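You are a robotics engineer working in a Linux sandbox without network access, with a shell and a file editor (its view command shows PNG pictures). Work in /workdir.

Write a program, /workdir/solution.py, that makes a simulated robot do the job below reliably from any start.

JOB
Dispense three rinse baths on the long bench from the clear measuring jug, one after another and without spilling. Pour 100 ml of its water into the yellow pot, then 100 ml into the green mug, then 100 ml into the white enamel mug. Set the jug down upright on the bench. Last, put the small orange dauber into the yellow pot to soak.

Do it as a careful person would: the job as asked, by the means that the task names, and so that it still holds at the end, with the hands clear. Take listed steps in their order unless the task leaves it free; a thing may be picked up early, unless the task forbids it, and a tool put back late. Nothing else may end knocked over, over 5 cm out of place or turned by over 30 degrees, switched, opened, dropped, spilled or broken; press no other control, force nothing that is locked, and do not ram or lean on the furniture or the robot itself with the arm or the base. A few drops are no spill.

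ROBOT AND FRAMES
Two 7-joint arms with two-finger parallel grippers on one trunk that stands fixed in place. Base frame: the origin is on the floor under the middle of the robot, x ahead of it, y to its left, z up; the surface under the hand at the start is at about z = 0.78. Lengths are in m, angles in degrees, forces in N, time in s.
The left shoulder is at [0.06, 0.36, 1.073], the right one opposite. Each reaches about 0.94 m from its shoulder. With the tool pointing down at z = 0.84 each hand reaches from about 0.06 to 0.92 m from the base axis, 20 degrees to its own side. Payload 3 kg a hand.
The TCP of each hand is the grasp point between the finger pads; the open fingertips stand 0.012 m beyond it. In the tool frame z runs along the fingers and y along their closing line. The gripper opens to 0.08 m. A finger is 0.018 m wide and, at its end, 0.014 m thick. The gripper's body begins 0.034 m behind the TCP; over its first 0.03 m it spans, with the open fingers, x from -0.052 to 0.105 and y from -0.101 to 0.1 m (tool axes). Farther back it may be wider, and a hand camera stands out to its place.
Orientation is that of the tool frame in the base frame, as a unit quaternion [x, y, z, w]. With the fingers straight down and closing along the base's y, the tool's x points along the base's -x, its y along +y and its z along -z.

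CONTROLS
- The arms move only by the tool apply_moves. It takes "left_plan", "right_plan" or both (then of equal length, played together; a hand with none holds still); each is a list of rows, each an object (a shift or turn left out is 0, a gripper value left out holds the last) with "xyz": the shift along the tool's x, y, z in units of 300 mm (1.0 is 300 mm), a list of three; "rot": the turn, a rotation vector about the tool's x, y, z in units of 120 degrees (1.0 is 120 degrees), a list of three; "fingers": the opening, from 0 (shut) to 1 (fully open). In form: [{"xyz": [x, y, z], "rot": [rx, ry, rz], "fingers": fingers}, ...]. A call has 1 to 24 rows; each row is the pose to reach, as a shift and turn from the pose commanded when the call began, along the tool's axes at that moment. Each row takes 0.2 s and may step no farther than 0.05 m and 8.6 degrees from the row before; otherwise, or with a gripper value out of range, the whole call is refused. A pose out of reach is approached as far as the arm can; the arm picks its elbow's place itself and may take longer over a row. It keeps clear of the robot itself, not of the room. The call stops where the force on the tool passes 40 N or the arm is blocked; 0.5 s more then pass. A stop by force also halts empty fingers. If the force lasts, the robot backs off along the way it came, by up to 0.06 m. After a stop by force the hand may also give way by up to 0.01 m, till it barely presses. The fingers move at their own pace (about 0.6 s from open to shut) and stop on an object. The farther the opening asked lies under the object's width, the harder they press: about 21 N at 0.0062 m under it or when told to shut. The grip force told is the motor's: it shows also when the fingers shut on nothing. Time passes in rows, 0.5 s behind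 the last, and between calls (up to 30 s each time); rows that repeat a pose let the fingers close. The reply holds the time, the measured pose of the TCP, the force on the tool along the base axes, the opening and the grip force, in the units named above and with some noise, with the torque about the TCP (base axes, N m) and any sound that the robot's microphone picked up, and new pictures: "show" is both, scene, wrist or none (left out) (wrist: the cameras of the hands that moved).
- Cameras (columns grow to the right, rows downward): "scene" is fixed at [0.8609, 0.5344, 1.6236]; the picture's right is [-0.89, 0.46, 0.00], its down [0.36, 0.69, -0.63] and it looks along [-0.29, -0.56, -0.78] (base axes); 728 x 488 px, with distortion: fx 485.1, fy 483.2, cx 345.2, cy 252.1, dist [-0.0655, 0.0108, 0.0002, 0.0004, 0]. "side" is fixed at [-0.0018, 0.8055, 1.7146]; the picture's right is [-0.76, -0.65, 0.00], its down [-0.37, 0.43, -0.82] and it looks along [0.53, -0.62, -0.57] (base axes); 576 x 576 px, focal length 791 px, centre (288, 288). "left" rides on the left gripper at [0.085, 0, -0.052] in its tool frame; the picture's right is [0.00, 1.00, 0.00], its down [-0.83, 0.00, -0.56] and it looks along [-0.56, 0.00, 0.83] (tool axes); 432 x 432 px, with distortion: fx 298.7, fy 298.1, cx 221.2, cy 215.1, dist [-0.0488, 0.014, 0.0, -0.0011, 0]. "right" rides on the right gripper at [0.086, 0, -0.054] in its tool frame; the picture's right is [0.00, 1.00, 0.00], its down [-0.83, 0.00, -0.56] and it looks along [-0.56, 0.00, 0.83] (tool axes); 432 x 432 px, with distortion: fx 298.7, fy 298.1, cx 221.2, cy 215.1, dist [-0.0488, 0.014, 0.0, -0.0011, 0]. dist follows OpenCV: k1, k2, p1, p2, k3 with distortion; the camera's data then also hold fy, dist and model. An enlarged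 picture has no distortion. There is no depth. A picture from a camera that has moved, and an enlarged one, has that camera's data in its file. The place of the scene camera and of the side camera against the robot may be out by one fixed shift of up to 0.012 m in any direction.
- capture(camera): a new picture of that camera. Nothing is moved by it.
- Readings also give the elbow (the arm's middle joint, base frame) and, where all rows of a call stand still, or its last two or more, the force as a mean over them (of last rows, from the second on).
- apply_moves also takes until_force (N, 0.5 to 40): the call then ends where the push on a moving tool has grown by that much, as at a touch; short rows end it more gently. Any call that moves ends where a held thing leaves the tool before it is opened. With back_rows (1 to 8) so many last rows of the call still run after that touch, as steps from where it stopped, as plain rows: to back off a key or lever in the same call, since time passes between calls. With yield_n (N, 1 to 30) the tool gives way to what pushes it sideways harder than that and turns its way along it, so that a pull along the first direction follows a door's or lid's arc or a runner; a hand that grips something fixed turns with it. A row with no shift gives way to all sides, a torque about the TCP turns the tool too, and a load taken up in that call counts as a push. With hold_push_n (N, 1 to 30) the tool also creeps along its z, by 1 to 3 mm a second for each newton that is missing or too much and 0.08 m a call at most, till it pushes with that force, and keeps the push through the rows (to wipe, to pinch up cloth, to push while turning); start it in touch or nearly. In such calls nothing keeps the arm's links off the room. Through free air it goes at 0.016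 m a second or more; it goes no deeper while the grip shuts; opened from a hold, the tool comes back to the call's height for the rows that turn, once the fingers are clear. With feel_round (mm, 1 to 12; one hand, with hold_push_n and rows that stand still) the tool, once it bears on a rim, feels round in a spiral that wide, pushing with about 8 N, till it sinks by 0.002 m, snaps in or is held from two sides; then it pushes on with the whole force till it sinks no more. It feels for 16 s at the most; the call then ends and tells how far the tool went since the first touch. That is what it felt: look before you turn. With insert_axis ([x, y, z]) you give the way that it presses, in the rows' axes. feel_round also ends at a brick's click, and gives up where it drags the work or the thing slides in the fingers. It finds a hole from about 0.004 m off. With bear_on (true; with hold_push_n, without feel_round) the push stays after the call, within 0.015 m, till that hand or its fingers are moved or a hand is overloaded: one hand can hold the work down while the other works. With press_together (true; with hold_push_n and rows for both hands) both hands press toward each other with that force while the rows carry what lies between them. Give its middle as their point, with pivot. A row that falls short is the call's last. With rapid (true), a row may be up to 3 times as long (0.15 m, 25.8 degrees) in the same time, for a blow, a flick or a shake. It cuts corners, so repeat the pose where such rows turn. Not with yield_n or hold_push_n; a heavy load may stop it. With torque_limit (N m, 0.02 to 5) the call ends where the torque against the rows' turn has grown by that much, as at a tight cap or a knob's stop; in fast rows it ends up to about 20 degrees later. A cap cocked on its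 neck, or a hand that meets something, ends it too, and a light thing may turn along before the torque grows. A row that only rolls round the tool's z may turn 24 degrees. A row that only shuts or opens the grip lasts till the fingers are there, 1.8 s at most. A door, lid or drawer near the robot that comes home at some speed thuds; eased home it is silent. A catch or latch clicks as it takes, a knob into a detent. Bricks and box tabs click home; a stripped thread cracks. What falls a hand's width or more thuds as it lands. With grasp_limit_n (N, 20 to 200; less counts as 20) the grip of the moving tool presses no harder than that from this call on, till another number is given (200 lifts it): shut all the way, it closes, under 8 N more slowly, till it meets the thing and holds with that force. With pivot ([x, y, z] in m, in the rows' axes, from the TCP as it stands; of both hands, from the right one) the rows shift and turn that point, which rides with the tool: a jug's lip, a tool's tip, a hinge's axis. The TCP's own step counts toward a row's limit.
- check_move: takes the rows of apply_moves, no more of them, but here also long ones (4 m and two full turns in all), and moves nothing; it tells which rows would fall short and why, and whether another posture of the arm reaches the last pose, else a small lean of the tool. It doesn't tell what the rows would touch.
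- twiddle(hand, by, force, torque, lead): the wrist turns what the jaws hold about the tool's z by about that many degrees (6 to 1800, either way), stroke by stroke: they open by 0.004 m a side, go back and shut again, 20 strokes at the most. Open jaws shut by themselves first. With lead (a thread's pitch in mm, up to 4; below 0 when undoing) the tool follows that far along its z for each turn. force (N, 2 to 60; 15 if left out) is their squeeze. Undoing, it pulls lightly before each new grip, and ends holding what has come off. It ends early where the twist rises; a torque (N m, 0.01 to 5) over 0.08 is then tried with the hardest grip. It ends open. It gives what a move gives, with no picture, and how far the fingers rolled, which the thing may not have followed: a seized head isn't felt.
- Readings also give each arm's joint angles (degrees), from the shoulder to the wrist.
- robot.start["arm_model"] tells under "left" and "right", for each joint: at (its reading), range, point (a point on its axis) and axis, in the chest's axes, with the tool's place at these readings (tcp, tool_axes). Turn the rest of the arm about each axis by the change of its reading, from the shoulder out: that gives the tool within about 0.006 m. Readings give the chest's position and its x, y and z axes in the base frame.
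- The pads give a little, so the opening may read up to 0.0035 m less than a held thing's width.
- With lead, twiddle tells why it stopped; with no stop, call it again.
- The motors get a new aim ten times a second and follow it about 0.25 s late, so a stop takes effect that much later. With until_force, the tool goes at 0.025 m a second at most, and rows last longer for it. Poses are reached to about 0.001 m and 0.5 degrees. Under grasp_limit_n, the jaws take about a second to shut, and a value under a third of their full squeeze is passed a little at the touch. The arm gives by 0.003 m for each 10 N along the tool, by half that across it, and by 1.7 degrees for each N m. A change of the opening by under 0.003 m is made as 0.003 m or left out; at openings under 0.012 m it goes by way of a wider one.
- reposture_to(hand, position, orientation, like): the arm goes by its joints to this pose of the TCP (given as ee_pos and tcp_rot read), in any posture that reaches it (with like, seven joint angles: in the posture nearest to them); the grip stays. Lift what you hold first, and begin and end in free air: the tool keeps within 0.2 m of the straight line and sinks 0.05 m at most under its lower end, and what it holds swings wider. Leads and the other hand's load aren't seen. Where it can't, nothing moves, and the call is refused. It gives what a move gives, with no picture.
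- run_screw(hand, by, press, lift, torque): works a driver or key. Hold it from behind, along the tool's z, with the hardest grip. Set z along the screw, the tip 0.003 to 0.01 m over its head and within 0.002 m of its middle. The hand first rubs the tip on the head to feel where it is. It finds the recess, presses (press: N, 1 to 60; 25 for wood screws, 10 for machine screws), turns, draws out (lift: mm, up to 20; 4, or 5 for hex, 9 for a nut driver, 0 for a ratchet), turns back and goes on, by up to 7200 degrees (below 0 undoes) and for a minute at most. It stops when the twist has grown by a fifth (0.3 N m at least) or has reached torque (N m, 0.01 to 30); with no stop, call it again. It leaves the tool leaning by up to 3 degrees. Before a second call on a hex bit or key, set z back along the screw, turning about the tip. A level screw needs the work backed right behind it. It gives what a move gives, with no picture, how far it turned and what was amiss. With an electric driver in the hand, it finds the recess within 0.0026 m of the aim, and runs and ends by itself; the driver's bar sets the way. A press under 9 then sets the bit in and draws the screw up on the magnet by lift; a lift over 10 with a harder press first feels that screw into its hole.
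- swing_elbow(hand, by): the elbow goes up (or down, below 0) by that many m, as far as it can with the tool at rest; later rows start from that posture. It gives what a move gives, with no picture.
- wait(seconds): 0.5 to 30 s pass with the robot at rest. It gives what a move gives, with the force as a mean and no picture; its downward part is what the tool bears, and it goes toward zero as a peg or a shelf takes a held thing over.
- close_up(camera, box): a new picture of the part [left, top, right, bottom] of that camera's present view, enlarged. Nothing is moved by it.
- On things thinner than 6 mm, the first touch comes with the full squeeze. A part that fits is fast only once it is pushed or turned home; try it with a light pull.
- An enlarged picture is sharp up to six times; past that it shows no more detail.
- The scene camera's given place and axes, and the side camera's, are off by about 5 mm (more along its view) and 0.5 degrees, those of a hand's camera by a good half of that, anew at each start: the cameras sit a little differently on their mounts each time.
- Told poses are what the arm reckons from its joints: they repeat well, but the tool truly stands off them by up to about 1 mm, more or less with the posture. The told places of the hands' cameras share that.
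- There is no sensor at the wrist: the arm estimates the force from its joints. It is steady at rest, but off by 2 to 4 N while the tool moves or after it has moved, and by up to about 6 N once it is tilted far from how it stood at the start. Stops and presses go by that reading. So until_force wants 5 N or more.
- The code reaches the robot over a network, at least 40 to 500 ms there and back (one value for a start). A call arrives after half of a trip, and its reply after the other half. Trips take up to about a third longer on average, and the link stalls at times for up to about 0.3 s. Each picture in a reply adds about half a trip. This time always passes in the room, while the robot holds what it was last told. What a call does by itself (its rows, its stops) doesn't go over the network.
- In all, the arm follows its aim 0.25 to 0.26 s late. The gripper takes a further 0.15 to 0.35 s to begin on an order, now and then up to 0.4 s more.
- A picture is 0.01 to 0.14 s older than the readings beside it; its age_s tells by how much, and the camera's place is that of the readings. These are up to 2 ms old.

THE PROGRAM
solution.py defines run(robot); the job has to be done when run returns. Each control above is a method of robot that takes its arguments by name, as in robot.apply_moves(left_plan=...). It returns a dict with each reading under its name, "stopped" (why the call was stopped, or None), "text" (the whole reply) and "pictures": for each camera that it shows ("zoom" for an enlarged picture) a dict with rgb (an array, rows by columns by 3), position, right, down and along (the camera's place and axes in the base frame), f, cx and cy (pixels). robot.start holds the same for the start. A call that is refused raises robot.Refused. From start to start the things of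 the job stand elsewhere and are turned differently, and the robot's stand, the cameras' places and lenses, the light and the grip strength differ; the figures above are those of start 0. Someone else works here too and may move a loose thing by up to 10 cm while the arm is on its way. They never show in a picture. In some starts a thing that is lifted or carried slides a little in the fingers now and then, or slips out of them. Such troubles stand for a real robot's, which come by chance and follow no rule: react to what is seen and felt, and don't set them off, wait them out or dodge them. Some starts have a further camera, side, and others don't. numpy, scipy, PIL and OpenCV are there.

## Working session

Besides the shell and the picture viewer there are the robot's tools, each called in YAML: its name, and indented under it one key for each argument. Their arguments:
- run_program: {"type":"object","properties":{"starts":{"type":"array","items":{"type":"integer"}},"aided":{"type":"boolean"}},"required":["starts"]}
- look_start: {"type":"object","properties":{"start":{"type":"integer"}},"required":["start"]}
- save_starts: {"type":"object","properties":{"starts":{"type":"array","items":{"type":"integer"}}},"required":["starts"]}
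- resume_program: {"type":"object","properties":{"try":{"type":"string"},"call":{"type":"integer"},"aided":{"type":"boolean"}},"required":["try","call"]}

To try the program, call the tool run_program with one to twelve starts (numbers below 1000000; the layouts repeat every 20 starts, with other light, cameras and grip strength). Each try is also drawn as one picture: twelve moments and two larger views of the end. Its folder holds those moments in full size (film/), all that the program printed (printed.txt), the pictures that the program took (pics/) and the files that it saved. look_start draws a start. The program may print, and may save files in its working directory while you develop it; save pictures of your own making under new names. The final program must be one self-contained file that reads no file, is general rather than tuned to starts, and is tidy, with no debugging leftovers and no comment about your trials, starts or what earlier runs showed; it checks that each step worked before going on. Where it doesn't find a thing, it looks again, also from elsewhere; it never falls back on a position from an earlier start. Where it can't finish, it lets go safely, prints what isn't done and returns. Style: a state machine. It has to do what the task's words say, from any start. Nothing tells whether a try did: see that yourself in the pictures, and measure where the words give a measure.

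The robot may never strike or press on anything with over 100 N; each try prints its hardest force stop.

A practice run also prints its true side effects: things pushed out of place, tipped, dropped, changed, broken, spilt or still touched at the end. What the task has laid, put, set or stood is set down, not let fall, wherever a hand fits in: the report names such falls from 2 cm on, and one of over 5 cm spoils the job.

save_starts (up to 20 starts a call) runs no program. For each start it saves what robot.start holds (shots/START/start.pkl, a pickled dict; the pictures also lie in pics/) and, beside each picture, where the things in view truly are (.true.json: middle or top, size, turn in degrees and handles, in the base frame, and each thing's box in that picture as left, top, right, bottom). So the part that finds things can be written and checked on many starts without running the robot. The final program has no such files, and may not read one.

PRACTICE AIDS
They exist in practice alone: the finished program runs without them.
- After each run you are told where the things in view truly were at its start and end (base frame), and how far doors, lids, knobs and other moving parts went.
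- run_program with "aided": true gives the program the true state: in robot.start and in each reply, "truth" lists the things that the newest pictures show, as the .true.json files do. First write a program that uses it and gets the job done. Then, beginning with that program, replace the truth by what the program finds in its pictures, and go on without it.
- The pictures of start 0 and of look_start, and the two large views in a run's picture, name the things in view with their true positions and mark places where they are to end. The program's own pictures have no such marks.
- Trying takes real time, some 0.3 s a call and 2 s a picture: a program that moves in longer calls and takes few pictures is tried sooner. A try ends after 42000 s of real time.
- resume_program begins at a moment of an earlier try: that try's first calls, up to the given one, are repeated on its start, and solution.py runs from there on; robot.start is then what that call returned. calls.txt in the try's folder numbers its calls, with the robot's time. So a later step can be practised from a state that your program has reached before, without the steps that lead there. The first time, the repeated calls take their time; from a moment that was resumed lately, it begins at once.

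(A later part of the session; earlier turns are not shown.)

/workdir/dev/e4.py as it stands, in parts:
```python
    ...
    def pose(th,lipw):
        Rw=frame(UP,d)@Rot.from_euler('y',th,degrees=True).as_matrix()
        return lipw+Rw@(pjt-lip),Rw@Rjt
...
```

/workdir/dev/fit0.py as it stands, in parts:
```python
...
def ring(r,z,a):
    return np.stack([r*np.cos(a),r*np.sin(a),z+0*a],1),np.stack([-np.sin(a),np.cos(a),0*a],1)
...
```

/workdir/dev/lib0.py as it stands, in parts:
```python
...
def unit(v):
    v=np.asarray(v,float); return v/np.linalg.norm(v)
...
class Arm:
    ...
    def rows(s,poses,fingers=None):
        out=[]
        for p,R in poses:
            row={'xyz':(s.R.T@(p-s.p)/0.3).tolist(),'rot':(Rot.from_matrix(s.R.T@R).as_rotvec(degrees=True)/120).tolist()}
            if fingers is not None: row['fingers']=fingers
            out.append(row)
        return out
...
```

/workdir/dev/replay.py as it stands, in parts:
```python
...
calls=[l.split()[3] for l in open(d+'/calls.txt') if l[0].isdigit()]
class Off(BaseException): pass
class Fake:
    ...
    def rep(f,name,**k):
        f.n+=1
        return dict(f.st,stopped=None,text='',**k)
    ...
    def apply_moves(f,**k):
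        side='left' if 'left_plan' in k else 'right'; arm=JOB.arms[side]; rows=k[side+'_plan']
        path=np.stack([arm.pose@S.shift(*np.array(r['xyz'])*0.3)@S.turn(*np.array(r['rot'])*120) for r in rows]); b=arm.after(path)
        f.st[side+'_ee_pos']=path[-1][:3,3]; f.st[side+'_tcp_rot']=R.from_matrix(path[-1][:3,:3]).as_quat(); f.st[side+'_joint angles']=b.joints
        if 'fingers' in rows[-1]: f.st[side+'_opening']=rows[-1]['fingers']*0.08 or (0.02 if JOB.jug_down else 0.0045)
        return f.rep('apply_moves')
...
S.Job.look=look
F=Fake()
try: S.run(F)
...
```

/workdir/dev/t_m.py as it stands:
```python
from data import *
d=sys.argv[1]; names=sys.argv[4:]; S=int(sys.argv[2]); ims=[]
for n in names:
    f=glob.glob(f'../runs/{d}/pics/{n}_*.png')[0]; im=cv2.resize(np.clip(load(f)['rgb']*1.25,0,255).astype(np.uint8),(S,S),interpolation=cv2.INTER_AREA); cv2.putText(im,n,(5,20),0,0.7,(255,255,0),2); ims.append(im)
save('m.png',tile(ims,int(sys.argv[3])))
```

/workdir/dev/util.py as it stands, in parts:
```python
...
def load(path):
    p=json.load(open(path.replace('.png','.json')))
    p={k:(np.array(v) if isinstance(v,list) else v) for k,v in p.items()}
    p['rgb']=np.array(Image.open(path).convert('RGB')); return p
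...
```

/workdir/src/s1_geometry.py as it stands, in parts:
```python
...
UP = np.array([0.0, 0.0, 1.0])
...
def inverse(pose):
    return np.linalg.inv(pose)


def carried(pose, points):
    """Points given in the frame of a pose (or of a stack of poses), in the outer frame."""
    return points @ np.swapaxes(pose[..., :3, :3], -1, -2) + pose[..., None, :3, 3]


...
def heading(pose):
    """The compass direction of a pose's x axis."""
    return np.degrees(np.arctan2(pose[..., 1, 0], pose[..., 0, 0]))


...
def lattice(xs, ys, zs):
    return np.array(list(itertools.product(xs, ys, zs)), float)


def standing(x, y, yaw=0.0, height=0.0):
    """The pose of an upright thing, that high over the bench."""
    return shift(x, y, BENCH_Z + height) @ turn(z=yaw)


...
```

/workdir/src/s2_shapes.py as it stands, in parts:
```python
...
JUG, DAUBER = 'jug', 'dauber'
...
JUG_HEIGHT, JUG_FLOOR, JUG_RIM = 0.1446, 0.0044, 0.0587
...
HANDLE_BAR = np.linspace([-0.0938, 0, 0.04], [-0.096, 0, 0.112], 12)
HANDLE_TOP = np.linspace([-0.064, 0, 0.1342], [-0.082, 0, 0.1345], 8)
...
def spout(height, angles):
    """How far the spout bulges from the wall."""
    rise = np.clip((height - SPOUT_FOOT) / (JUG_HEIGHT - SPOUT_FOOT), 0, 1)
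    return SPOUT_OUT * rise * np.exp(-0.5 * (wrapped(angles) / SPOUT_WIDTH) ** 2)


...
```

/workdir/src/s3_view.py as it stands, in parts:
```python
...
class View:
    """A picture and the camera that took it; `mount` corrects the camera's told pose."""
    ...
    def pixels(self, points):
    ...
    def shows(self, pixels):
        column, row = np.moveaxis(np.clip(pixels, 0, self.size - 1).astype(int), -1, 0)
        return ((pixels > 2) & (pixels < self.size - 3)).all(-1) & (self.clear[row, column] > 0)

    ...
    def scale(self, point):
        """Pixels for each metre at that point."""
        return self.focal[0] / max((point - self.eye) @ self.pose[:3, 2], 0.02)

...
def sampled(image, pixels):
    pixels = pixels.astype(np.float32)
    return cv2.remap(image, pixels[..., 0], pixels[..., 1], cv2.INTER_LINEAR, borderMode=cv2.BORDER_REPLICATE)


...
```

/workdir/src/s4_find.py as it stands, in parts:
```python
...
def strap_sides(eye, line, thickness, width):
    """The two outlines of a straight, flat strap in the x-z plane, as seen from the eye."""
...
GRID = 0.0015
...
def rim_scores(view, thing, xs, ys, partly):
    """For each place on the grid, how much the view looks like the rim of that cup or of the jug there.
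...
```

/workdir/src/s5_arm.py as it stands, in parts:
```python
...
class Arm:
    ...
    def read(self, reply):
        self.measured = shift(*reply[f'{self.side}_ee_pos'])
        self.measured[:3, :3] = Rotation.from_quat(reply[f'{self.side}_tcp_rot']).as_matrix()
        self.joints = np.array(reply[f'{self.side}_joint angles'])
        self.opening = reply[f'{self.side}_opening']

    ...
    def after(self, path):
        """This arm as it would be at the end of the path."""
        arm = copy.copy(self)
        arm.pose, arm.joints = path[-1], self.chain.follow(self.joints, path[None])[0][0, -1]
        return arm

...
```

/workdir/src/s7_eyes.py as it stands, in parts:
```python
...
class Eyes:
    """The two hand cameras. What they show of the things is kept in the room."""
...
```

View /workdir/dev/m.png

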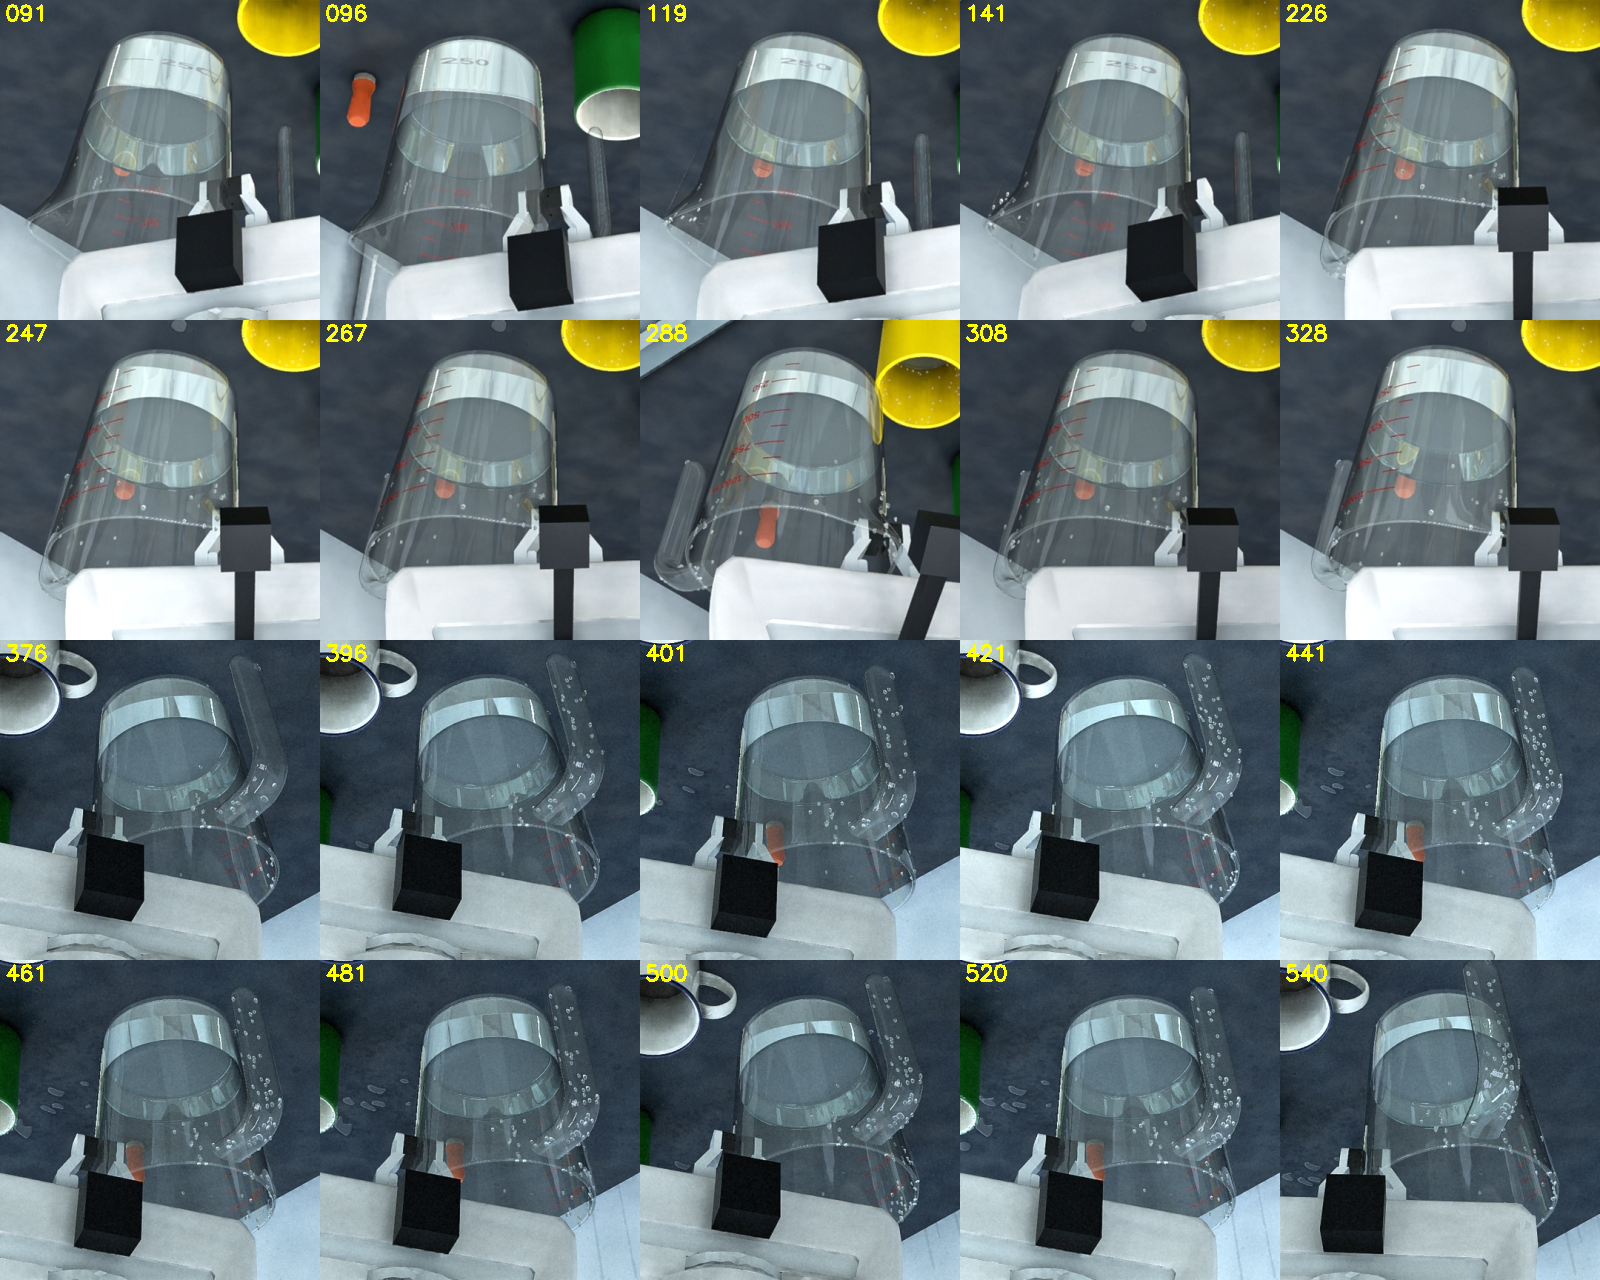

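```bash
cd /workdir/dev; python3 t_m.py 029_start115 400 4 155 156 162 167 189 190 196 197 208 209 212 213; cat util.py data.py | head -60
```

```text
import json,glob,pickle,sys,os
import numpy as np, cv2
from PIL import Image
def load(path):
    p=json.load(open(path.replace('.png','.json')))
    p={k:(np.array(v) if isinstance(v,list) else v) for k,v in p.items()}
    p['rgb']=np.array(Image.open(path).convert('RGB')); return p
def start(s): return pickle.load(open(f'/workdir/shots/{s}/start.pkl','rb'))
def true(s):
    T={}
    for f in glob.glob(f'/workdir/shots/{s}/pics/*.true.json'):
        for t in json.load(open(f))['things']: T[t['name']]=t
    return T
def save(path,rgb): Image.fromarray(np.clip(rgb,0,255).astype(np.uint8)).save(path)
import sys; sys.path[:0]=['/workdir/src','/workdir/dev']
from util import *
from s2_shapes import *
def runs(): return sorted([d for d in glob.glob('/workdir/runs/01[012]_start*')],key=lambda d:int(d.split('start')[-1])%20)
def pics(d): return [(os.path.basename(f)[4:-4],load(f)) for f in sorted(glob.glob(d+'/pics/*.png'))]
def places(T):
    out={}
    for key,n,off,flip in ((POT,'yellow pot',0,0),(MUG,'mug',0.019,0),(ENAMEL,'enamel mug',0.016,0),(JUG,'measuring jug',0.0137,180),(DAUBER,'mask dauber',0,0)):
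        if n not in T: continue
        t=T[n]; a=np.radians(t['yaw']); c=np.array(t['centre'][:2])-off*np.array([np.cos(a),np.sin(a)]); out[key]=standing(*c,t['yaw']+flip)
    return out
def tile(ims,cols):
    h=max(i.shape[0] for i in ims); w=max(i.shape[1] for i in ims); rows=(len(ims)+cols-1)//cols
    W=np.zeros((rows*h,cols*w,3),np.uint8)
    for k,i in enumerate(ims): W[k//cols*h:k//cols*h+i.shape[0],k%cols*w:k%cols*w+i.shape[1]]=i
    return W
def overlay(view,pts,scale=1.0,col=(0,255,0),gain=1.3,im=None):
    if im is None: im=cv2.resize(np.clip(view.rgb*gain,0,255).astype(np.uint8),None,fx=scale,fy=scale,interpolation=cv2.INTER_CUBIC)
    for u in view.pixels(pts):
        if abs(u).max()<3000: cv2.circle(im,(int(((u[0]+0.5)*scale-0.5)*16),int(((u[1]+.5)*scale-.5)*16)),13,col,-1,cv2.LINE_AA,4)
    return im
def record(d):
    from s3_view import View
    R=pickle.load(open(d+'/rec.pkl','rb')); files=sorted(glob.glob(d+'/pics/*.png')); files=[f for f in files if not os.path.basename(f).startswith('000')]
    P=[r for r in R if 'n' in r]; assert len(P)==len(files),(len(P),len(files))
    for r,f in zip(P,files):
        r['file']=f; r['view']=(lambda f=f,r=r:View(load(f),r['mounts'][r['cam']],r['cam']))
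        r['things']={next(t for t in THINGS if str(t)==k):v for k,v in r['things'].items()}
    return P,[r for r in R if 'pour' in r]

def masked(d):
    """records whose view() has the arms blanked; joints from the record or by approximate IK"""
    import s5_arm as A, s8_job as J
    P,pours=record(d); st=pickle.load(open(sorted(glob.glob('/workdir/shots/*/start.pkl'))[0],'rb'))
    class R: start=st
    arms={s:A.Arm(R,s,None) for s in SIDES}
    for r in P:
        v=r['view'](); 
        for side,a in arms.items():
            if 'arms' in r: a.measured,a.joints,a.opening=r['arms'][side]; continue
            goal=v.told@inverse(CAMERA) if side==r['cam'] else r['tool'] if side==r['side'] else None
            if goal is None: continue
            best=None
            for lw in (False,True):
                path=A.sweep(a.measured,goal[None],np.arange(1,13)/12,lw); q,_,miss=a.chain.follow(a.joints,path); q=q[0,-1]; c=miss[0]*100+np.maximum(np.maximum(a.chain.limits[:,0]-q,q-a.chain.limits[:,1]),0).sum()+lw
                if best is None or c<best[0]: best=(c,q)
```

View /workdir/dev/m.png

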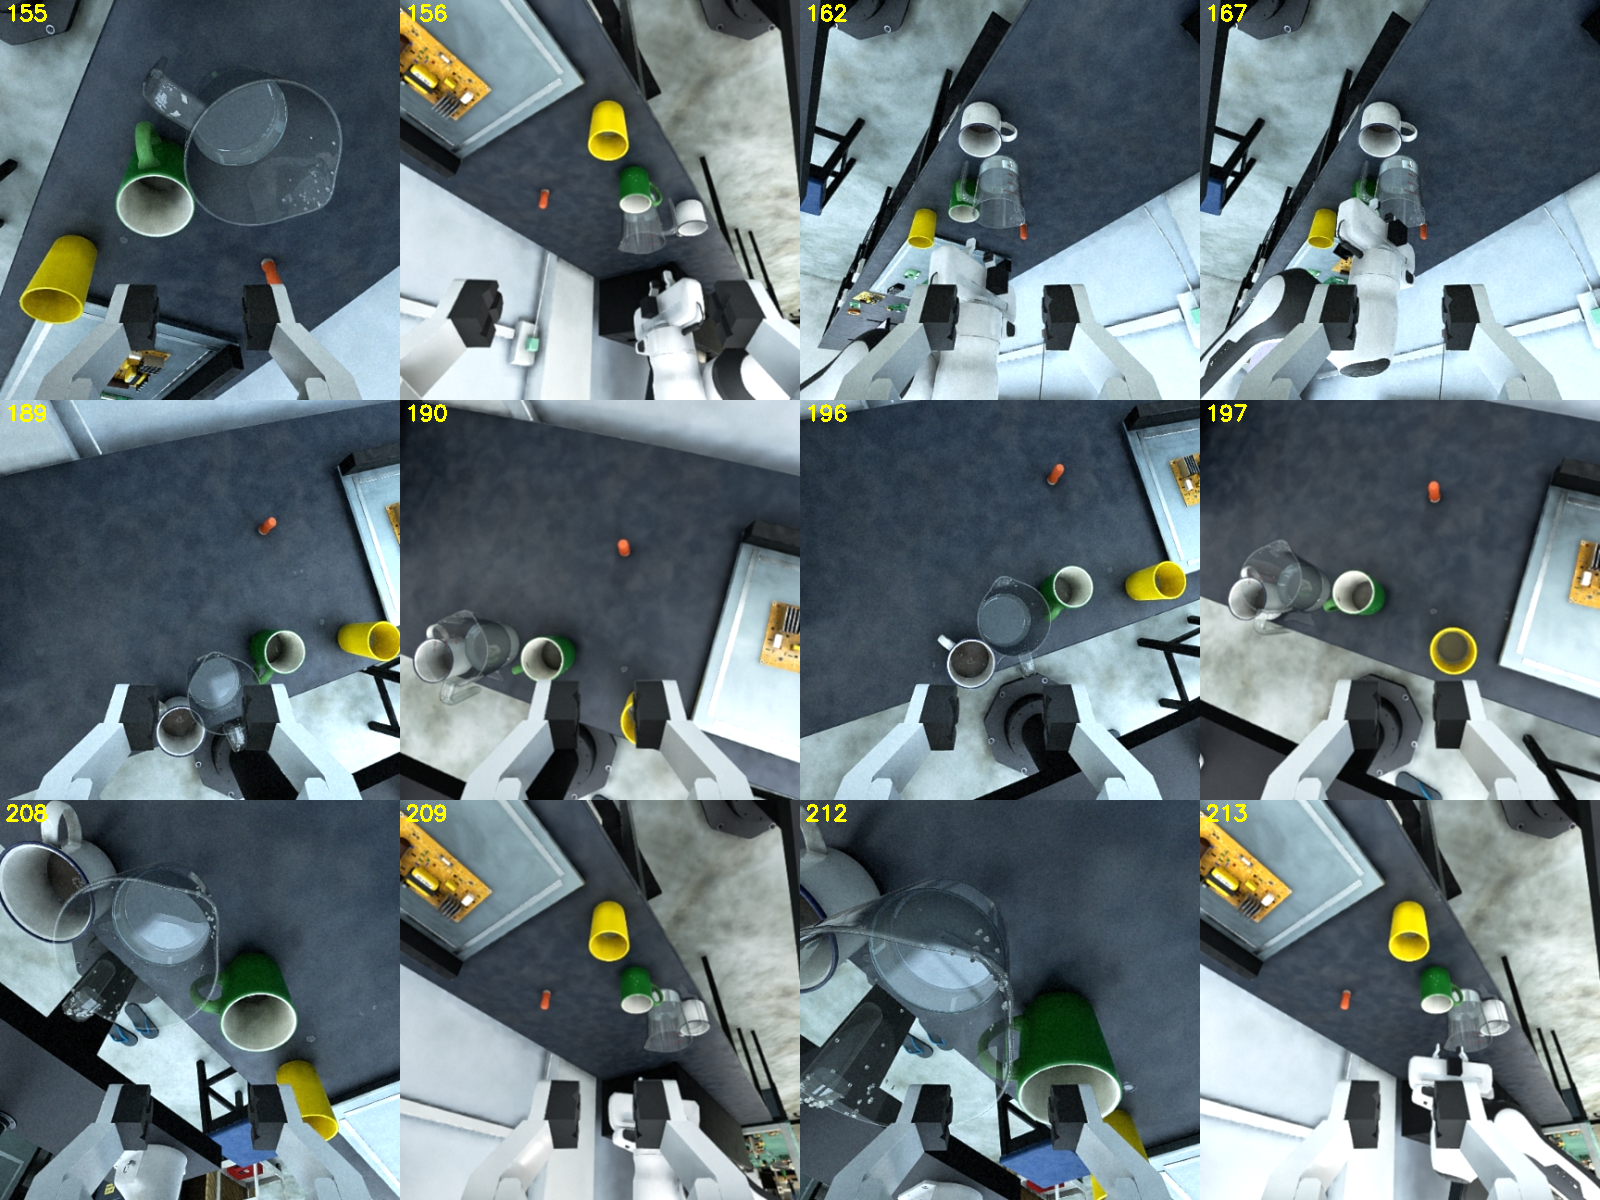

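```bash
cd /workdir/runs; for d in 025_* 027_* 029_*; do echo $d $(stat -c %y $d/calls.txt | cut -c6-16) $(stat -c %y $d/pics/000_left.png | cut -c6-16) $(stat -c %y $(ls $d/pics/*.png | sort -V | tail -1) | cut -c6-16) $(tail -1 $d/calls.txt | cut -c1-24); done; ls ../shots | tr '\n' ' '; cat 029_start115/pics/196_left.json | head -c 900
```

```text
025_start100 01-01 00:00 01-01 00:00 01-01 00:00 314 573.3 s apply_moves
025_start101 01-01 00:00 01-01 00:00 01-01 00:00 215 376.6 s apply_moves
025_start108 01-01 00:00 01-01 00:00 01-01 00:00 301 564.1 s apply_moves
025_start109 01-01 00:00 01-01 00:00 01-01 00:00 220 380.2 s apply_moves
025_start113 01-01 00:00 01-01 00:00 01-01 00:00 227 366.5 s apply_moves
025_start116 01-01 00:00 01-01 00:00 01-01 00:00 216 377.2 s apply_moves
027_start102 01-01 00:00 01-01 00:00 01-01 00:00 218 449.2 s apply_moves
027_start110 01-01 00:00 01-01 00:00 01-01 00:00 322 599.7 s apply_moves
027_start111 01-01 00:00 01-01 00:00 01-01 00:00 229 397.8 s apply_moves
027_start112 01-01 00:00 01-01 00:00 01-01 00:00 206 466.4 s apply_moves
027_start114 01-01 00:00 01-01 00:00 01-01 00:00 330 566.8 s apply_moves
027_start118 01-01 00:00 01-01 00:00 01-01 00:00 176 367.9 s apply_moves
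027_start119 01-01 00:00 01-01 00:00 01-01 00:00 170 333.1 s apply_moves
027_start133 01-01 00:00 01-01 00:00 01-01 00:00 576 988.8 s apply_moves
029_start103 01-01 00:00 01-01 00:00 01-01 00:00 190 357.6 s apply_moves
029_start104 01-01 00:00 01-01 00:00 01-01 00:00 225 405.0 s apply_moves
029_start105 01-01 00:00 01-01 00:00 01-01 00:00 176 368.6 s apply_moves
029_start106 01-01 00:00 01-01 00:00 01-01 00:00 150 267.5 s apply_moves
029_start107 01-01 00:00 01-01 00:00 01-01 00:00 189 437.4 s apply_moves
029_start115 01-01 00:00 01-01 00:00 01-01 00:00 743 1405.4 s apply_moves
029_start117 01-01 00:00 01-01 00:00 01-01 00:00 194 384.5 s apply_moves
029_start153 01-01 00:00 01-01 00:00 01-01 00:00 302 595.1 s apply_moves
0 1 10 100 101 102 108 109 11 110 111 112 113 114 115 116 118 119 12 13 133 14 15 16 17 18 19 2 20 21 22 23 24 26 27 28 29 3 30 31 33 34 35 36 37 38 39 4 5 6 7 8 9 {"position": [0.5673, 0.1998, 1.35], "right": [-0.2942, -0.9426, 0.1579], "down": [-0.9551, 0.2836, -0.0865], "along": [0.0367, -0.1762, -0.9837], "f": 298.7, "cx": 221.2, "cy": 215.1, "fy": 298.1, "dist": [-0.0488, 0.014, 0.0, -0.0011, 0], "model": "radial", "age_s": 0.12}
```

save_starts:
  starts: [153,103,104,105,106,107,117,100,101,102,108,109,110,111,112,113,114,116,118,119]

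```text
shots/153: start.pkl, pics/000_scene.true.json, pics/000_right.true.json, pics/000_left.true.json, pics/000_side.true.json
shots/103: start.pkl, pics/000_scene.true.json, pics/000_right.true.json, pics/000_left.true.json, pics/000_side.true.json
shots/104: start.pkl, pics/000_scene.true.json, pics/000_right.true.json, pics/000_left.true.json, pics/000_side.true.json
shots/105: start.pkl, pics/000_scene.true.json, pics/000_right.true.json, pics/000_left.true.json, pics/000_side.true.json
shots/106: start.pkl, pics/000_scene.true.json, pics/000_right.true.json, pics/000_left.true.json, pics/000_side.true.json
shots/107: start.pkl, pics/000_scene.true.json, pics/000_right.true.json, pics/000_left.true.json, pics/000_side.true.json
shots/117: start.pkl, pics/000_scene.true.json, pics/000_right.true.json, pics/000_left.true.json, pics/000_side.true.json
shots/100: start.pkl, pics/000_scene.true.json, pics/000_right.true.json, pics/000_left.true.json, pics/000_side.true.json
shots/101: start.pkl, pics/000_scene.true.json, pics/000_right.true.json, pics/000_left.true.json, pics/000_side.true.json
shots/102: start.pkl, pics/000_scene.true.json, pics/000_right.true.json, pics/000_left.true.json, pics/000_side.true.json
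shots/108: start.pkl, pics/000_scene.true.json, pics/000_right.true.json, pics/000_left.true.json, pics/000_side.true.json
shots/109: start.pkl, pics/000_scene.true.json, pics/000_right.true.json, pics/000_left.true.json, pics/000_side.true.json
shots/110: start.pkl, pics/000_scene.true.json, pics/000_right.true.json, pics/000_left.true.json, pics/000_side.true.json
shots/111: start.pkl, pics/000_scene.true.json, pics/000_right.true.json, pics/000_left.true.json, pics/000_side.true.json
shots/112: start.pkl, pics/000_scene.true.json, pics/000_right.true.json, pics/000_left.true.json, pics/000_side.true.json
shots/113: start.pkl, pics/000_scene.true.json, pics/000_right.true.json, pics/000_left.true.json, pics/000_side.true.json
shots/114: start.pkl, pics/000_scene.true.json, pics/000_right.true.json, pics/000_left.true.json, pics/000_side.true.json
shots/116: start.pkl, pics/000_scene.true.json, pics/000_right.true.json, pics/000_left.true.json, pics/000_side.true.json
shots/118: start.pkl, pics/000_scene.true.json, pics/000_right.true.json, pics/000_left.true.json, pics/000_side.true.json
shots/119: start.pkl, pics/000_scene.true.json, pics/000_right.true.json, pics/000_left.true.json, pics/000_side.true.json
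```

```bash
cd /workdir/dev; python3 - <<'E'
t=open('replay.py').read()
t=t.replace("        if 'fingers' in rows[-1]:","""        if f.n+1 in STOPS:
            q=path[min(8,len(path)-1)]; f.st[side+'_ee_pos']=q[:3,3]; f.st[side+'_opening']=0.0; f.st[side+'_joint angles']=arm.after(path[:9]).joints
            return dict(f.rep('apply_moves'),stopped='left the tool')
        if 'fingers' in rows[-1]:""")
t=t.replace("or (0.02 if JOB.jug_down else 0.0045)","or (0.0 if f.n in STOPS else 0.02 if JOB.jug_down else 0.0045)")
t=t.replace("class Off(","STOPS=[int(a) for a in sys.argv[2:]]\nclass Off(")
t=t.replace("F=Fake()","""SIGHT=[]; _sr=S.Eyes.sight_round; _view=S.Eyes.view
def view(self,side):
    v=_view(self,side); v.file=F.file; return v
S.Eyes.view=view
def sr(self,thing,views,known):
    r=_sr(self,thing,views,known)
    if thing==S.JUG:
        SIGHT.append(dict(state=STATE,views=[(v.file,v.pose.copy(),np.packbits(v.clear)) for v in views],known=known,out=r[0],things={str(k):v for k,v in self.room.things.items()},edge=self.room.edge))
        print('   jug',STATE,[v.file[-13:-4] for v in views],known is not None and round(S.heading(known)),r[0] is not None and (r[0][:2,3].round(3),round(S.heading(r[0]))),flush=True)
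    return r
S.Eyes.sight_round=sr
F=Fake()""")
t+="pickle.dump(SIGHT,open(f'/workdir/dev/sg_{s}.pkl','wb'))\n"
open('replay2.py','w').write(t)
E
(for r in 029_start153 029_start103 029_start104 029_start105 029_start106 029_start107 029_start117; do timeout 200 python3 replay2.py $r > /tmp/rp_$r.txt 2>&1; done &) ; timeout 400 python3 replay2.py 029_start115 30 142 2>&1 | head -70
```

```text
   jug survey ['/011_left', '012_right'] False (array([0.84 , 0.103]), 1)
   jug survey ['/011_left', '012_right'] False (array([0.84 , 0.101]), 1)
   jug take_jug ['/028_left', '029_right'] 1 (array([0.839, 0.101]), 1)
   jug take_jug ['/033_left', '034_right'] 1 (array([0.839, 0.101]), 0)
TAKE_JUG: left the tool
   jug survey ['/059_left', '060_right'] False (array([0.825, 0.093]), 3)
   jug take_jug ['/072_left', '073_right'] 3 (array([0.824, 0.093]), 2)
   jug take_jug ['/076_left', '077_right'] 2 (array([0.824, 0.093]), 2)
084 take_jug None slide 3 rot [-0.9 -0.3  0.8]
091 gauge 429.0 slide 6 rot [-0.7  0.7 -0.3]
096 gauge 429.5 slide 6 rot [-0.2  0.4  0.8]
104 pour None slide 9 rot [ 0.1  0.3 -5.1]
119 gauge 345.5 slide 11 rot [-0.5  0.6 -5.2]
127 pour None slide 11 rot [ 0.2 -0.2 -1.9]
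141 gauge 337.8 slide 12 rot [-0.2  0.7 -9.3]
   jug set_down ['/155_left', '156_right'] 0 (array([0.61 , 0.088]), -1)
   jug take_jug ['/162_left', '163_right'] -1 (array([0.608, 0.087]), -1)
   jug take_jug ['/167_left', '168_right'] -1 (array([0.609, 0.087]), -1)
TAKE_JUG: left the tool
   jug survey ['/189_left', '190_right'] False False
   jug survey ['/189_left', '190_right'] -1 False
   jug survey ['/196_left', '197_right'] False (array([0.551, 0.114]), 117)
   jug take_jug ['/208_left', '209_right'] 117 (array([0.551, 0.113]), 117)
   jug take_jug ['/212_left', '213_right'] 117 (array([0.551, 0.113]), 115)
220 take_jug None slide 1 rot [ 0.2  0.9 -0.9]
226 gauge 337.1 slide 2 rot [-0.7  0.2 -0.2]
234 pour None slide 3 rot [-0.8 -0.3  0.3]
247 gauge None 
diverged at /251_left.png right
```

```bash
cd /workdir/dev; for r in 025_start100 025_start101 025_start108 025_start109 025_start113 025_start116 027_start102; do timeout 100 python3 replay2.py $r > /tmp/rp_$r.txt 2>&1; done & for r in 027_start110 027_start111 027_start112 027_start114 027_start118 027_start119 027_start133; do timeout 100 python3 replay2.py $r > /tmp/rp_$r.txt 2>&1; done; wait; for f in /tmp/rp_0*.txt; do echo $f $(grep -c '   jug' $f) $(tail -1 $f); done
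```

```text
/tmp/rp_025_start100.txt 4 diverged at /118_left.png right
/tmp/rp_025_start101.txt 4 diverged at /143_left.png right
/tmp/rp_025_start108.txt 7 diverged at 130_right.png left
/tmp/rp_025_start109.txt 7 diverged at /159_zoom.png right
/tmp/rp_025_start113.txt 7 diverged at /181_zoom.png right
/tmp/rp_025_start116.txt 7 diverged at /138_zoom.png right
/tmp/rp_027_start102.txt 7 diverged at 212_right.png zoom
/tmp/rp_027_start110.txt 7 diverged at /140_left.png right
/tmp/rp_027_start111.txt 7 diverged at /107_left.png right
/tmp/rp_027_start112.txt 13 jug check ['/241_left', '242_right'] 3 (array([0.591, 0.062]), 3)
/tmp/rp_027_start114.txt 4 diverged at 128_right.png left
/tmp/rp_027_start118.txt 4 diverged at 132_right.png left
/tmp/rp_027_start119.txt 10 jug check ['/199_left', '200_right'] -2 (array([0.702, 0.121]), -2)
/tmp/rp_027_start133.txt 10 diverged at /249_zoom.png right
/tmp/rp_029_start103.txt 7 diverged at 112_right.png left
/tmp/rp_029_start104.txt 13 jug check ['/257_left', '258_right'] -32 (array([0.776, 0. ]), -32)
/tmp/rp_029_start105.txt 10 jug check ['/207_left', '208_right'] -59 (array([0.58 , 0.122]), -58)
/tmp/rp_029_start106.txt 10 jug check ['/176_left', '177_right'] -32 (array([0.77 , 0.093]), -30)
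/tmp/rp_029_start107.txt 4 diverged at 108_right.png zoom
/tmp/rp_029_start117.txt 10 jug check ['/225_left', '226_right'] -30 (array([0.728, 0.121]), -30)
/tmp/rp_029_start153.txt 10 diverged at 218_right.png zoom
```

```bash
cd /workdir/dev; cat > t_yaw.py <<'E'
from data import *
from s4_find import *
import s4_find
from scipy.ndimage import gaussian_filter1d
def cases():
    for f in sorted(glob.glob('sg_*.pkl')):
        s=int(f[3:-4]); seen=set()
        for r in pickle.load(open(f,'rb')):
            key=r['views'][0][0]
            if r['out'] is None or key in seen: continue
            seen.add(key); vs=[]
            for file,pose,clear in r['views']:
                v=View(load(file)); v.pose=pose; v.clear=np.unpackbits(clear).reshape(v.clear.shape); vs.append(v)
            t=heading(r['out']); x,y=r['out'][:2,3]
            if s==115 and t>100: t=-2
            keep=[v for v in vs if rim_scores(v,JUG,x+np.arange(-47,48)*GRID,y+np.arange(-47,48)*GRID,True)[45:50,45:50].max()>0.3]
            yield dict(s=s,pic=os.path.basename(key)[:3],state=r['state'],views=vs,keep=keep,x=x,y=y,t=t,things=r['things'])
C=list(cases()); pickle.dump(C,open('/tmp/yawcases.pkl','wb')); print(len(C))
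E
python3 t_yaw.py; cat > t_yaw2.py <<'E'
from data import *
from s4_find import *
np.set_printoptions(suppress=True,linewidth=200,precision=2)
C=pickle.load(open('/tmp/yawcases.pkl','rb'))
yaws=np.arange(0,360,2)
def lined(view,pixels,eps=0.08):
    tangents = unit(np.gradient(pixels, axis=1)+1e-9)
    across, along = (((sampled(view.tone, pixels + step) - sampled(view.tone, pixels - step)) ** 2).sum(2) for step in (tangents[..., ::-1] * [-1, 1], tangents))
    return (across - along) / (across + along + eps ** 2)
def parts(view,x,y):
    poses=np.stack([standing(x,y,yaw) for yaw in yaws]); out={}
    line, aside = lattice(np.linspace(-0.066, -0.09, 8), [0], [0.135]), 0.016
    middle, left, right = (sampled(view.tone, view.pixels(carried(poses, line + [0, o, 0]))) for o in (0, aside, -aside))
    c = np.minimum(np.linalg.norm(middle - left, axis=2), np.linalg.norm(middle - right, axis=2)); c = np.maximum(c - 0.5 * np.linalg.norm(left - right, axis=2), 0)
    out['bar']=(c/(c+0.3)*view.shows(view.pixels(carried(poses,line)))).mean(1)
    angles = np.arange(-16, 17, 4); g=view.tone.mean(2)
    tip, inside, outside = (sampled(g, view.pixels(carried(poses, ring(JUG_RIM + spout(JUG_HEIGHT, angles) + o, JUG_HEIGHT, angles)))) for o in (0, -0.004, 0.004))
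    out['tip']=2*np.clip(tip-(inside+outside)/2,-0.15,0.15).mean(1)
    # oriented-line measure: structure tensor along the curves
    sc=view.scale(poses[0,:3,3]+0.14*UP)
    dy,dx=np.gradient(view.tone,axis=(0,1)); sig=max(0.0012*sc,0.8)
    T=[cv2.GaussianBlur(a.sum(2),(0,0),sig) for a in (dx*dx-dy*dy,2*dx*dy,dx*dx+dy*dy)]
    F=np.dstack([T[0],T[1]])/(T[2]+0.025**2)[...,None]
    def along(points):
        px=view.pixels(points); t=np.gradient(px,axis=1); a=2*np.arctan2(t[...,1],t[...,0]); f=sampled(F,px)
        return (-(f[...,0]*np.cos(a)+f[...,1]*np.sin(a))*view.shows(px)).mean(1)
    angles=np.arange(-20,21,2.5)
    out['sp']=along(carried(poses,ring(JUG_RIM+spout(JUG_HEIGHT,angles),JUG_HEIGHT,angles)))
    angles=np.arange(-12,13,2.5)
    out['circ']=along(carried(poses,ring(JUG_RIM,JUG_HEIGHT,angles)))
    eyes=(inverse(poses)@np.append(view.eye,1))[:,:3]
    for n,(L,th) in dict(hb=(HANDLE_BAR,0.0037),ht=(HANDLE_TOP,0.0054)).items():
        S=np.array([strap_sides(e,L,th,0.0105) for e in eyes])
        out[n]=(along(carried(poses,S[:,0]))+along(carried(poses,S[:,1])))/2
    return out
P=[]
for c in C:
    ps=[parts(v,c['x'],c['y']) for v in c['views']]; P.append(dict(s=c['s'],pic=c['pic'],state=c['state'],t=c['t'],ps=ps,keep=[any(v is k for k in c['keep']) for v in c['views']],d=[np.linalg.norm(v.eye-[c['x'],c['y'],0.92]) for v in c['views']]))
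pickle.dump(P,open('/tmp/yawparts.pkl','wb'))
E
time python3 t_yaw2.py; cat > t_yaw3.py <<'E'
import pickle,numpy as np
from scipy.ndimage import gaussian_filter1d
P=pickle.load(open('/tmp/yawparts.pkl','rb')); yaws=np.arange(0,360,2)
def ev(w,show=6):
    R=[]
    for p in P:
        sc=gaussian_filter1d(sum(w[k]*q[k] for q in p['ps'] for k in w),1.5,mode='wrap'); d=abs((yaws-p['t']+180)%360-180)
        R.append((sc[d<10].max()-sc[d>30].max(),sc[d<10].max(),d[sc.argmax()],p['s'],p['pic'],p['state'][:4]))
    R.sort(); m=np.array([r[0] for r in R]); pk=np.array([r[1] for r in R])
    print(w,'wrong',(m<0).sum(),'rel margin q',np.quantile(m/np.maximum(pk,1e-3),[0.03,0.1,0.25,0.5]).round(2),'err>8',sum(8<r[2]<30 for r in R))
    print('    ',' | '.join('%.2f/%.2f %d %d %s %s'%r for r in R[:show]))
if __name__=='__main__':
  for w in (dict(bar=1,tip=1),dict(bar=1),dict(tip=1),dict(sp=1),dict(sp=1,circ=-0.5),dict(sp=1,circ=-1),dict(ht=1),dict(hb=1),dict(ht=1,hb=1),dict(sp=1,circ=-0.5,ht=1,hb=1),dict(sp=1,circ=-0.5,ht=1,hb=1,bar=1,tip=1),dict(sp=1,circ=-1,ht=1,hb=0.5,bar=1,tip=1)): ev(w)
E
python3 t_yaw3.py
```

```text
152
{'bar': 1, 'tip': 1} wrong 7 rel margin q [-0.21  0.23  0.48  0.64] err>8 0
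     -0.29/0.22 73 105 192 soak | -0.24/0.28 49 102 035 fetc | -0.20/0.15 174 116 034 fetc | -0.15/0.21 140 105 196 soak | -0.07/0.30 92 153 074 take | -0.04/0.18 61 109 033 fetc
{'bar': 1} wrong 21 rel margin q [-3.05 -0.21  0.2   0.51] err>8 11
     -0.51/0.00 73 105 192 soak | -0.43/0.09 49 102 035 fetc | -0.41/0.00 140 105 196 soak | -0.34/0.02 176 116 034 fetc | -0.23/0.25 92 153 074 take | -0.16/0.34 120 115 196 surv
{'tip': 1} wrong 21 rel margin q [-2.38 -0.5   0.44  0.78] err>8 2
     -0.13/0.03 179 119 033 take | -0.11/0.09 176 112 075 take | -0.08/0.04 44 108 033 take | -0.08/0.02 45 108 084 take | -0.07/0.01 114 114 032 take | -0.07/0.05 176 107 034 take
{'sp': 1} wrong 29 rel margin q [-1.3  -0.37  0.06  0.31] err>8 1
     -0.61/0.16 55 114 032 take | -0.60/0.32 142 105 178 take | -0.56/0.63 87 103 084 take | -0.53/0.26 137 133 074 take | -0.51/0.65 89 103 033 take | -0.46/0.66 86 101 032 take
{'sp': 1, 'circ': -0.5} wrong 5 rel margin q [-0.01  0.27  0.55  0.78] err>8 4
     -0.31/0.10 98 153 074 take | -0.27/0.17 142 105 178 take | -0.18/0.10 43 114 032 take | -0.07/0.22 97 133 074 take | -0.04/0.62 148 112 216 take | 0.02/0.61 6 112 226 soak
{'sp': 1, 'circ': -1} wrong 8 rel margin q [-0.2   0.4   0.8   1.07] err>8 10
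     -0.41/0.17 157 105 178 take | -0.34/-0.08 96 153 074 take | -0.15/0.58 104 105 192 soak | -0.08/0.58 148 112 216 take | -0.05/0.21 105 103 011 surv | -0.05/0.08 25 114 032 take
{'ht': 1} wrong 19 rel margin q [-168.29   -0.4     0.47    0.69] err>8 1
     -0.98/-0.20 140 133 074 take | -0.67/0.02 137 153 074 take | -0.62/0.02 141 133 070 take | -0.50/0.37 40 112 063 set_ | -0.48/-0.07 112 112 035 fetc | -0.37/-0.00 42 105 207 chec
{'hb': 1} wrong 20 rel margin q [-0.88 -0.25  0.29  0.51] err>8 7
     -0.49/0.00 149 105 207 chec | -0.34/0.39 127 117 209 soak | -0.33/0.00 99 105 196 soak | -0.30/0.50 150 112 035 fetc | -0.30/0.34 126 104 246 soak | -0.29/0.47 22 133 059 set_
{'ht': 1, 'hb': 1} wrong 5 rel margin q [-0.09  0.46  0.62  0.76] err>8 2
     -0.45/0.00 69 105 192 soak | -0.44/1.14 38 112 063 set_ | -0.40/-0.00 141 105 207 chec | -0.32/0.00 100 105 196 soak | -0.31/0.43 157 112 035 fetc | 0.12/0.67 2 116 034 fetc
{'sp': 1, 'circ': -0.5, 'ht': 1, 'hb': 1} wrong 1 rel margin q [0.23 0.66 0.76 0.87] err>8 1
     -0.13/0.60 100 105 196 soak | 0.01/0.66 1 112 035 fetc | 0.12/0.64 7 105 207 chec | 0.15/0.60 8 105 192 soak | 0.20/1.39 0 153 074 take | 0.25/1.21 1 133 074 take
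{'sp': 1, 'circ': -0.5, 'ht': 1, 'hb': 1, 'bar': 1, 'tip': 1} wrong 1 rel margin q [0.32 0.69 0.78 0.87] err>8 0
     -0.16/0.74 71 105 192 soak | 0.04/0.78 4 105 196 soak | 0.09/1.65 0 153 074 take | 0.21/1.23 1 112 035 fetc | 0.27/0.79 3 105 207 chec | 0.46/1.65 1 133 074 take
{'sp': 1, 'circ': -1, 'ht': 1, 'hb': 0.5, 'bar': 1, 'tip': 1} wrong 2 rel margin q [0.54 0.79 0.87 1.01] err>8 0
     -0.23/0.81 92 153 074 take | -0.16/0.69 71 105 192 soak | 0.12/0.73 5 105 207 chec | 0.34/1.05 1 133 074 take | 0.41/0.94 0 112 035 fetc | 0.48/0.76 6 105 196 soak
real	0m19.563s
user	0m16.318s
sys	0m3.426s
```

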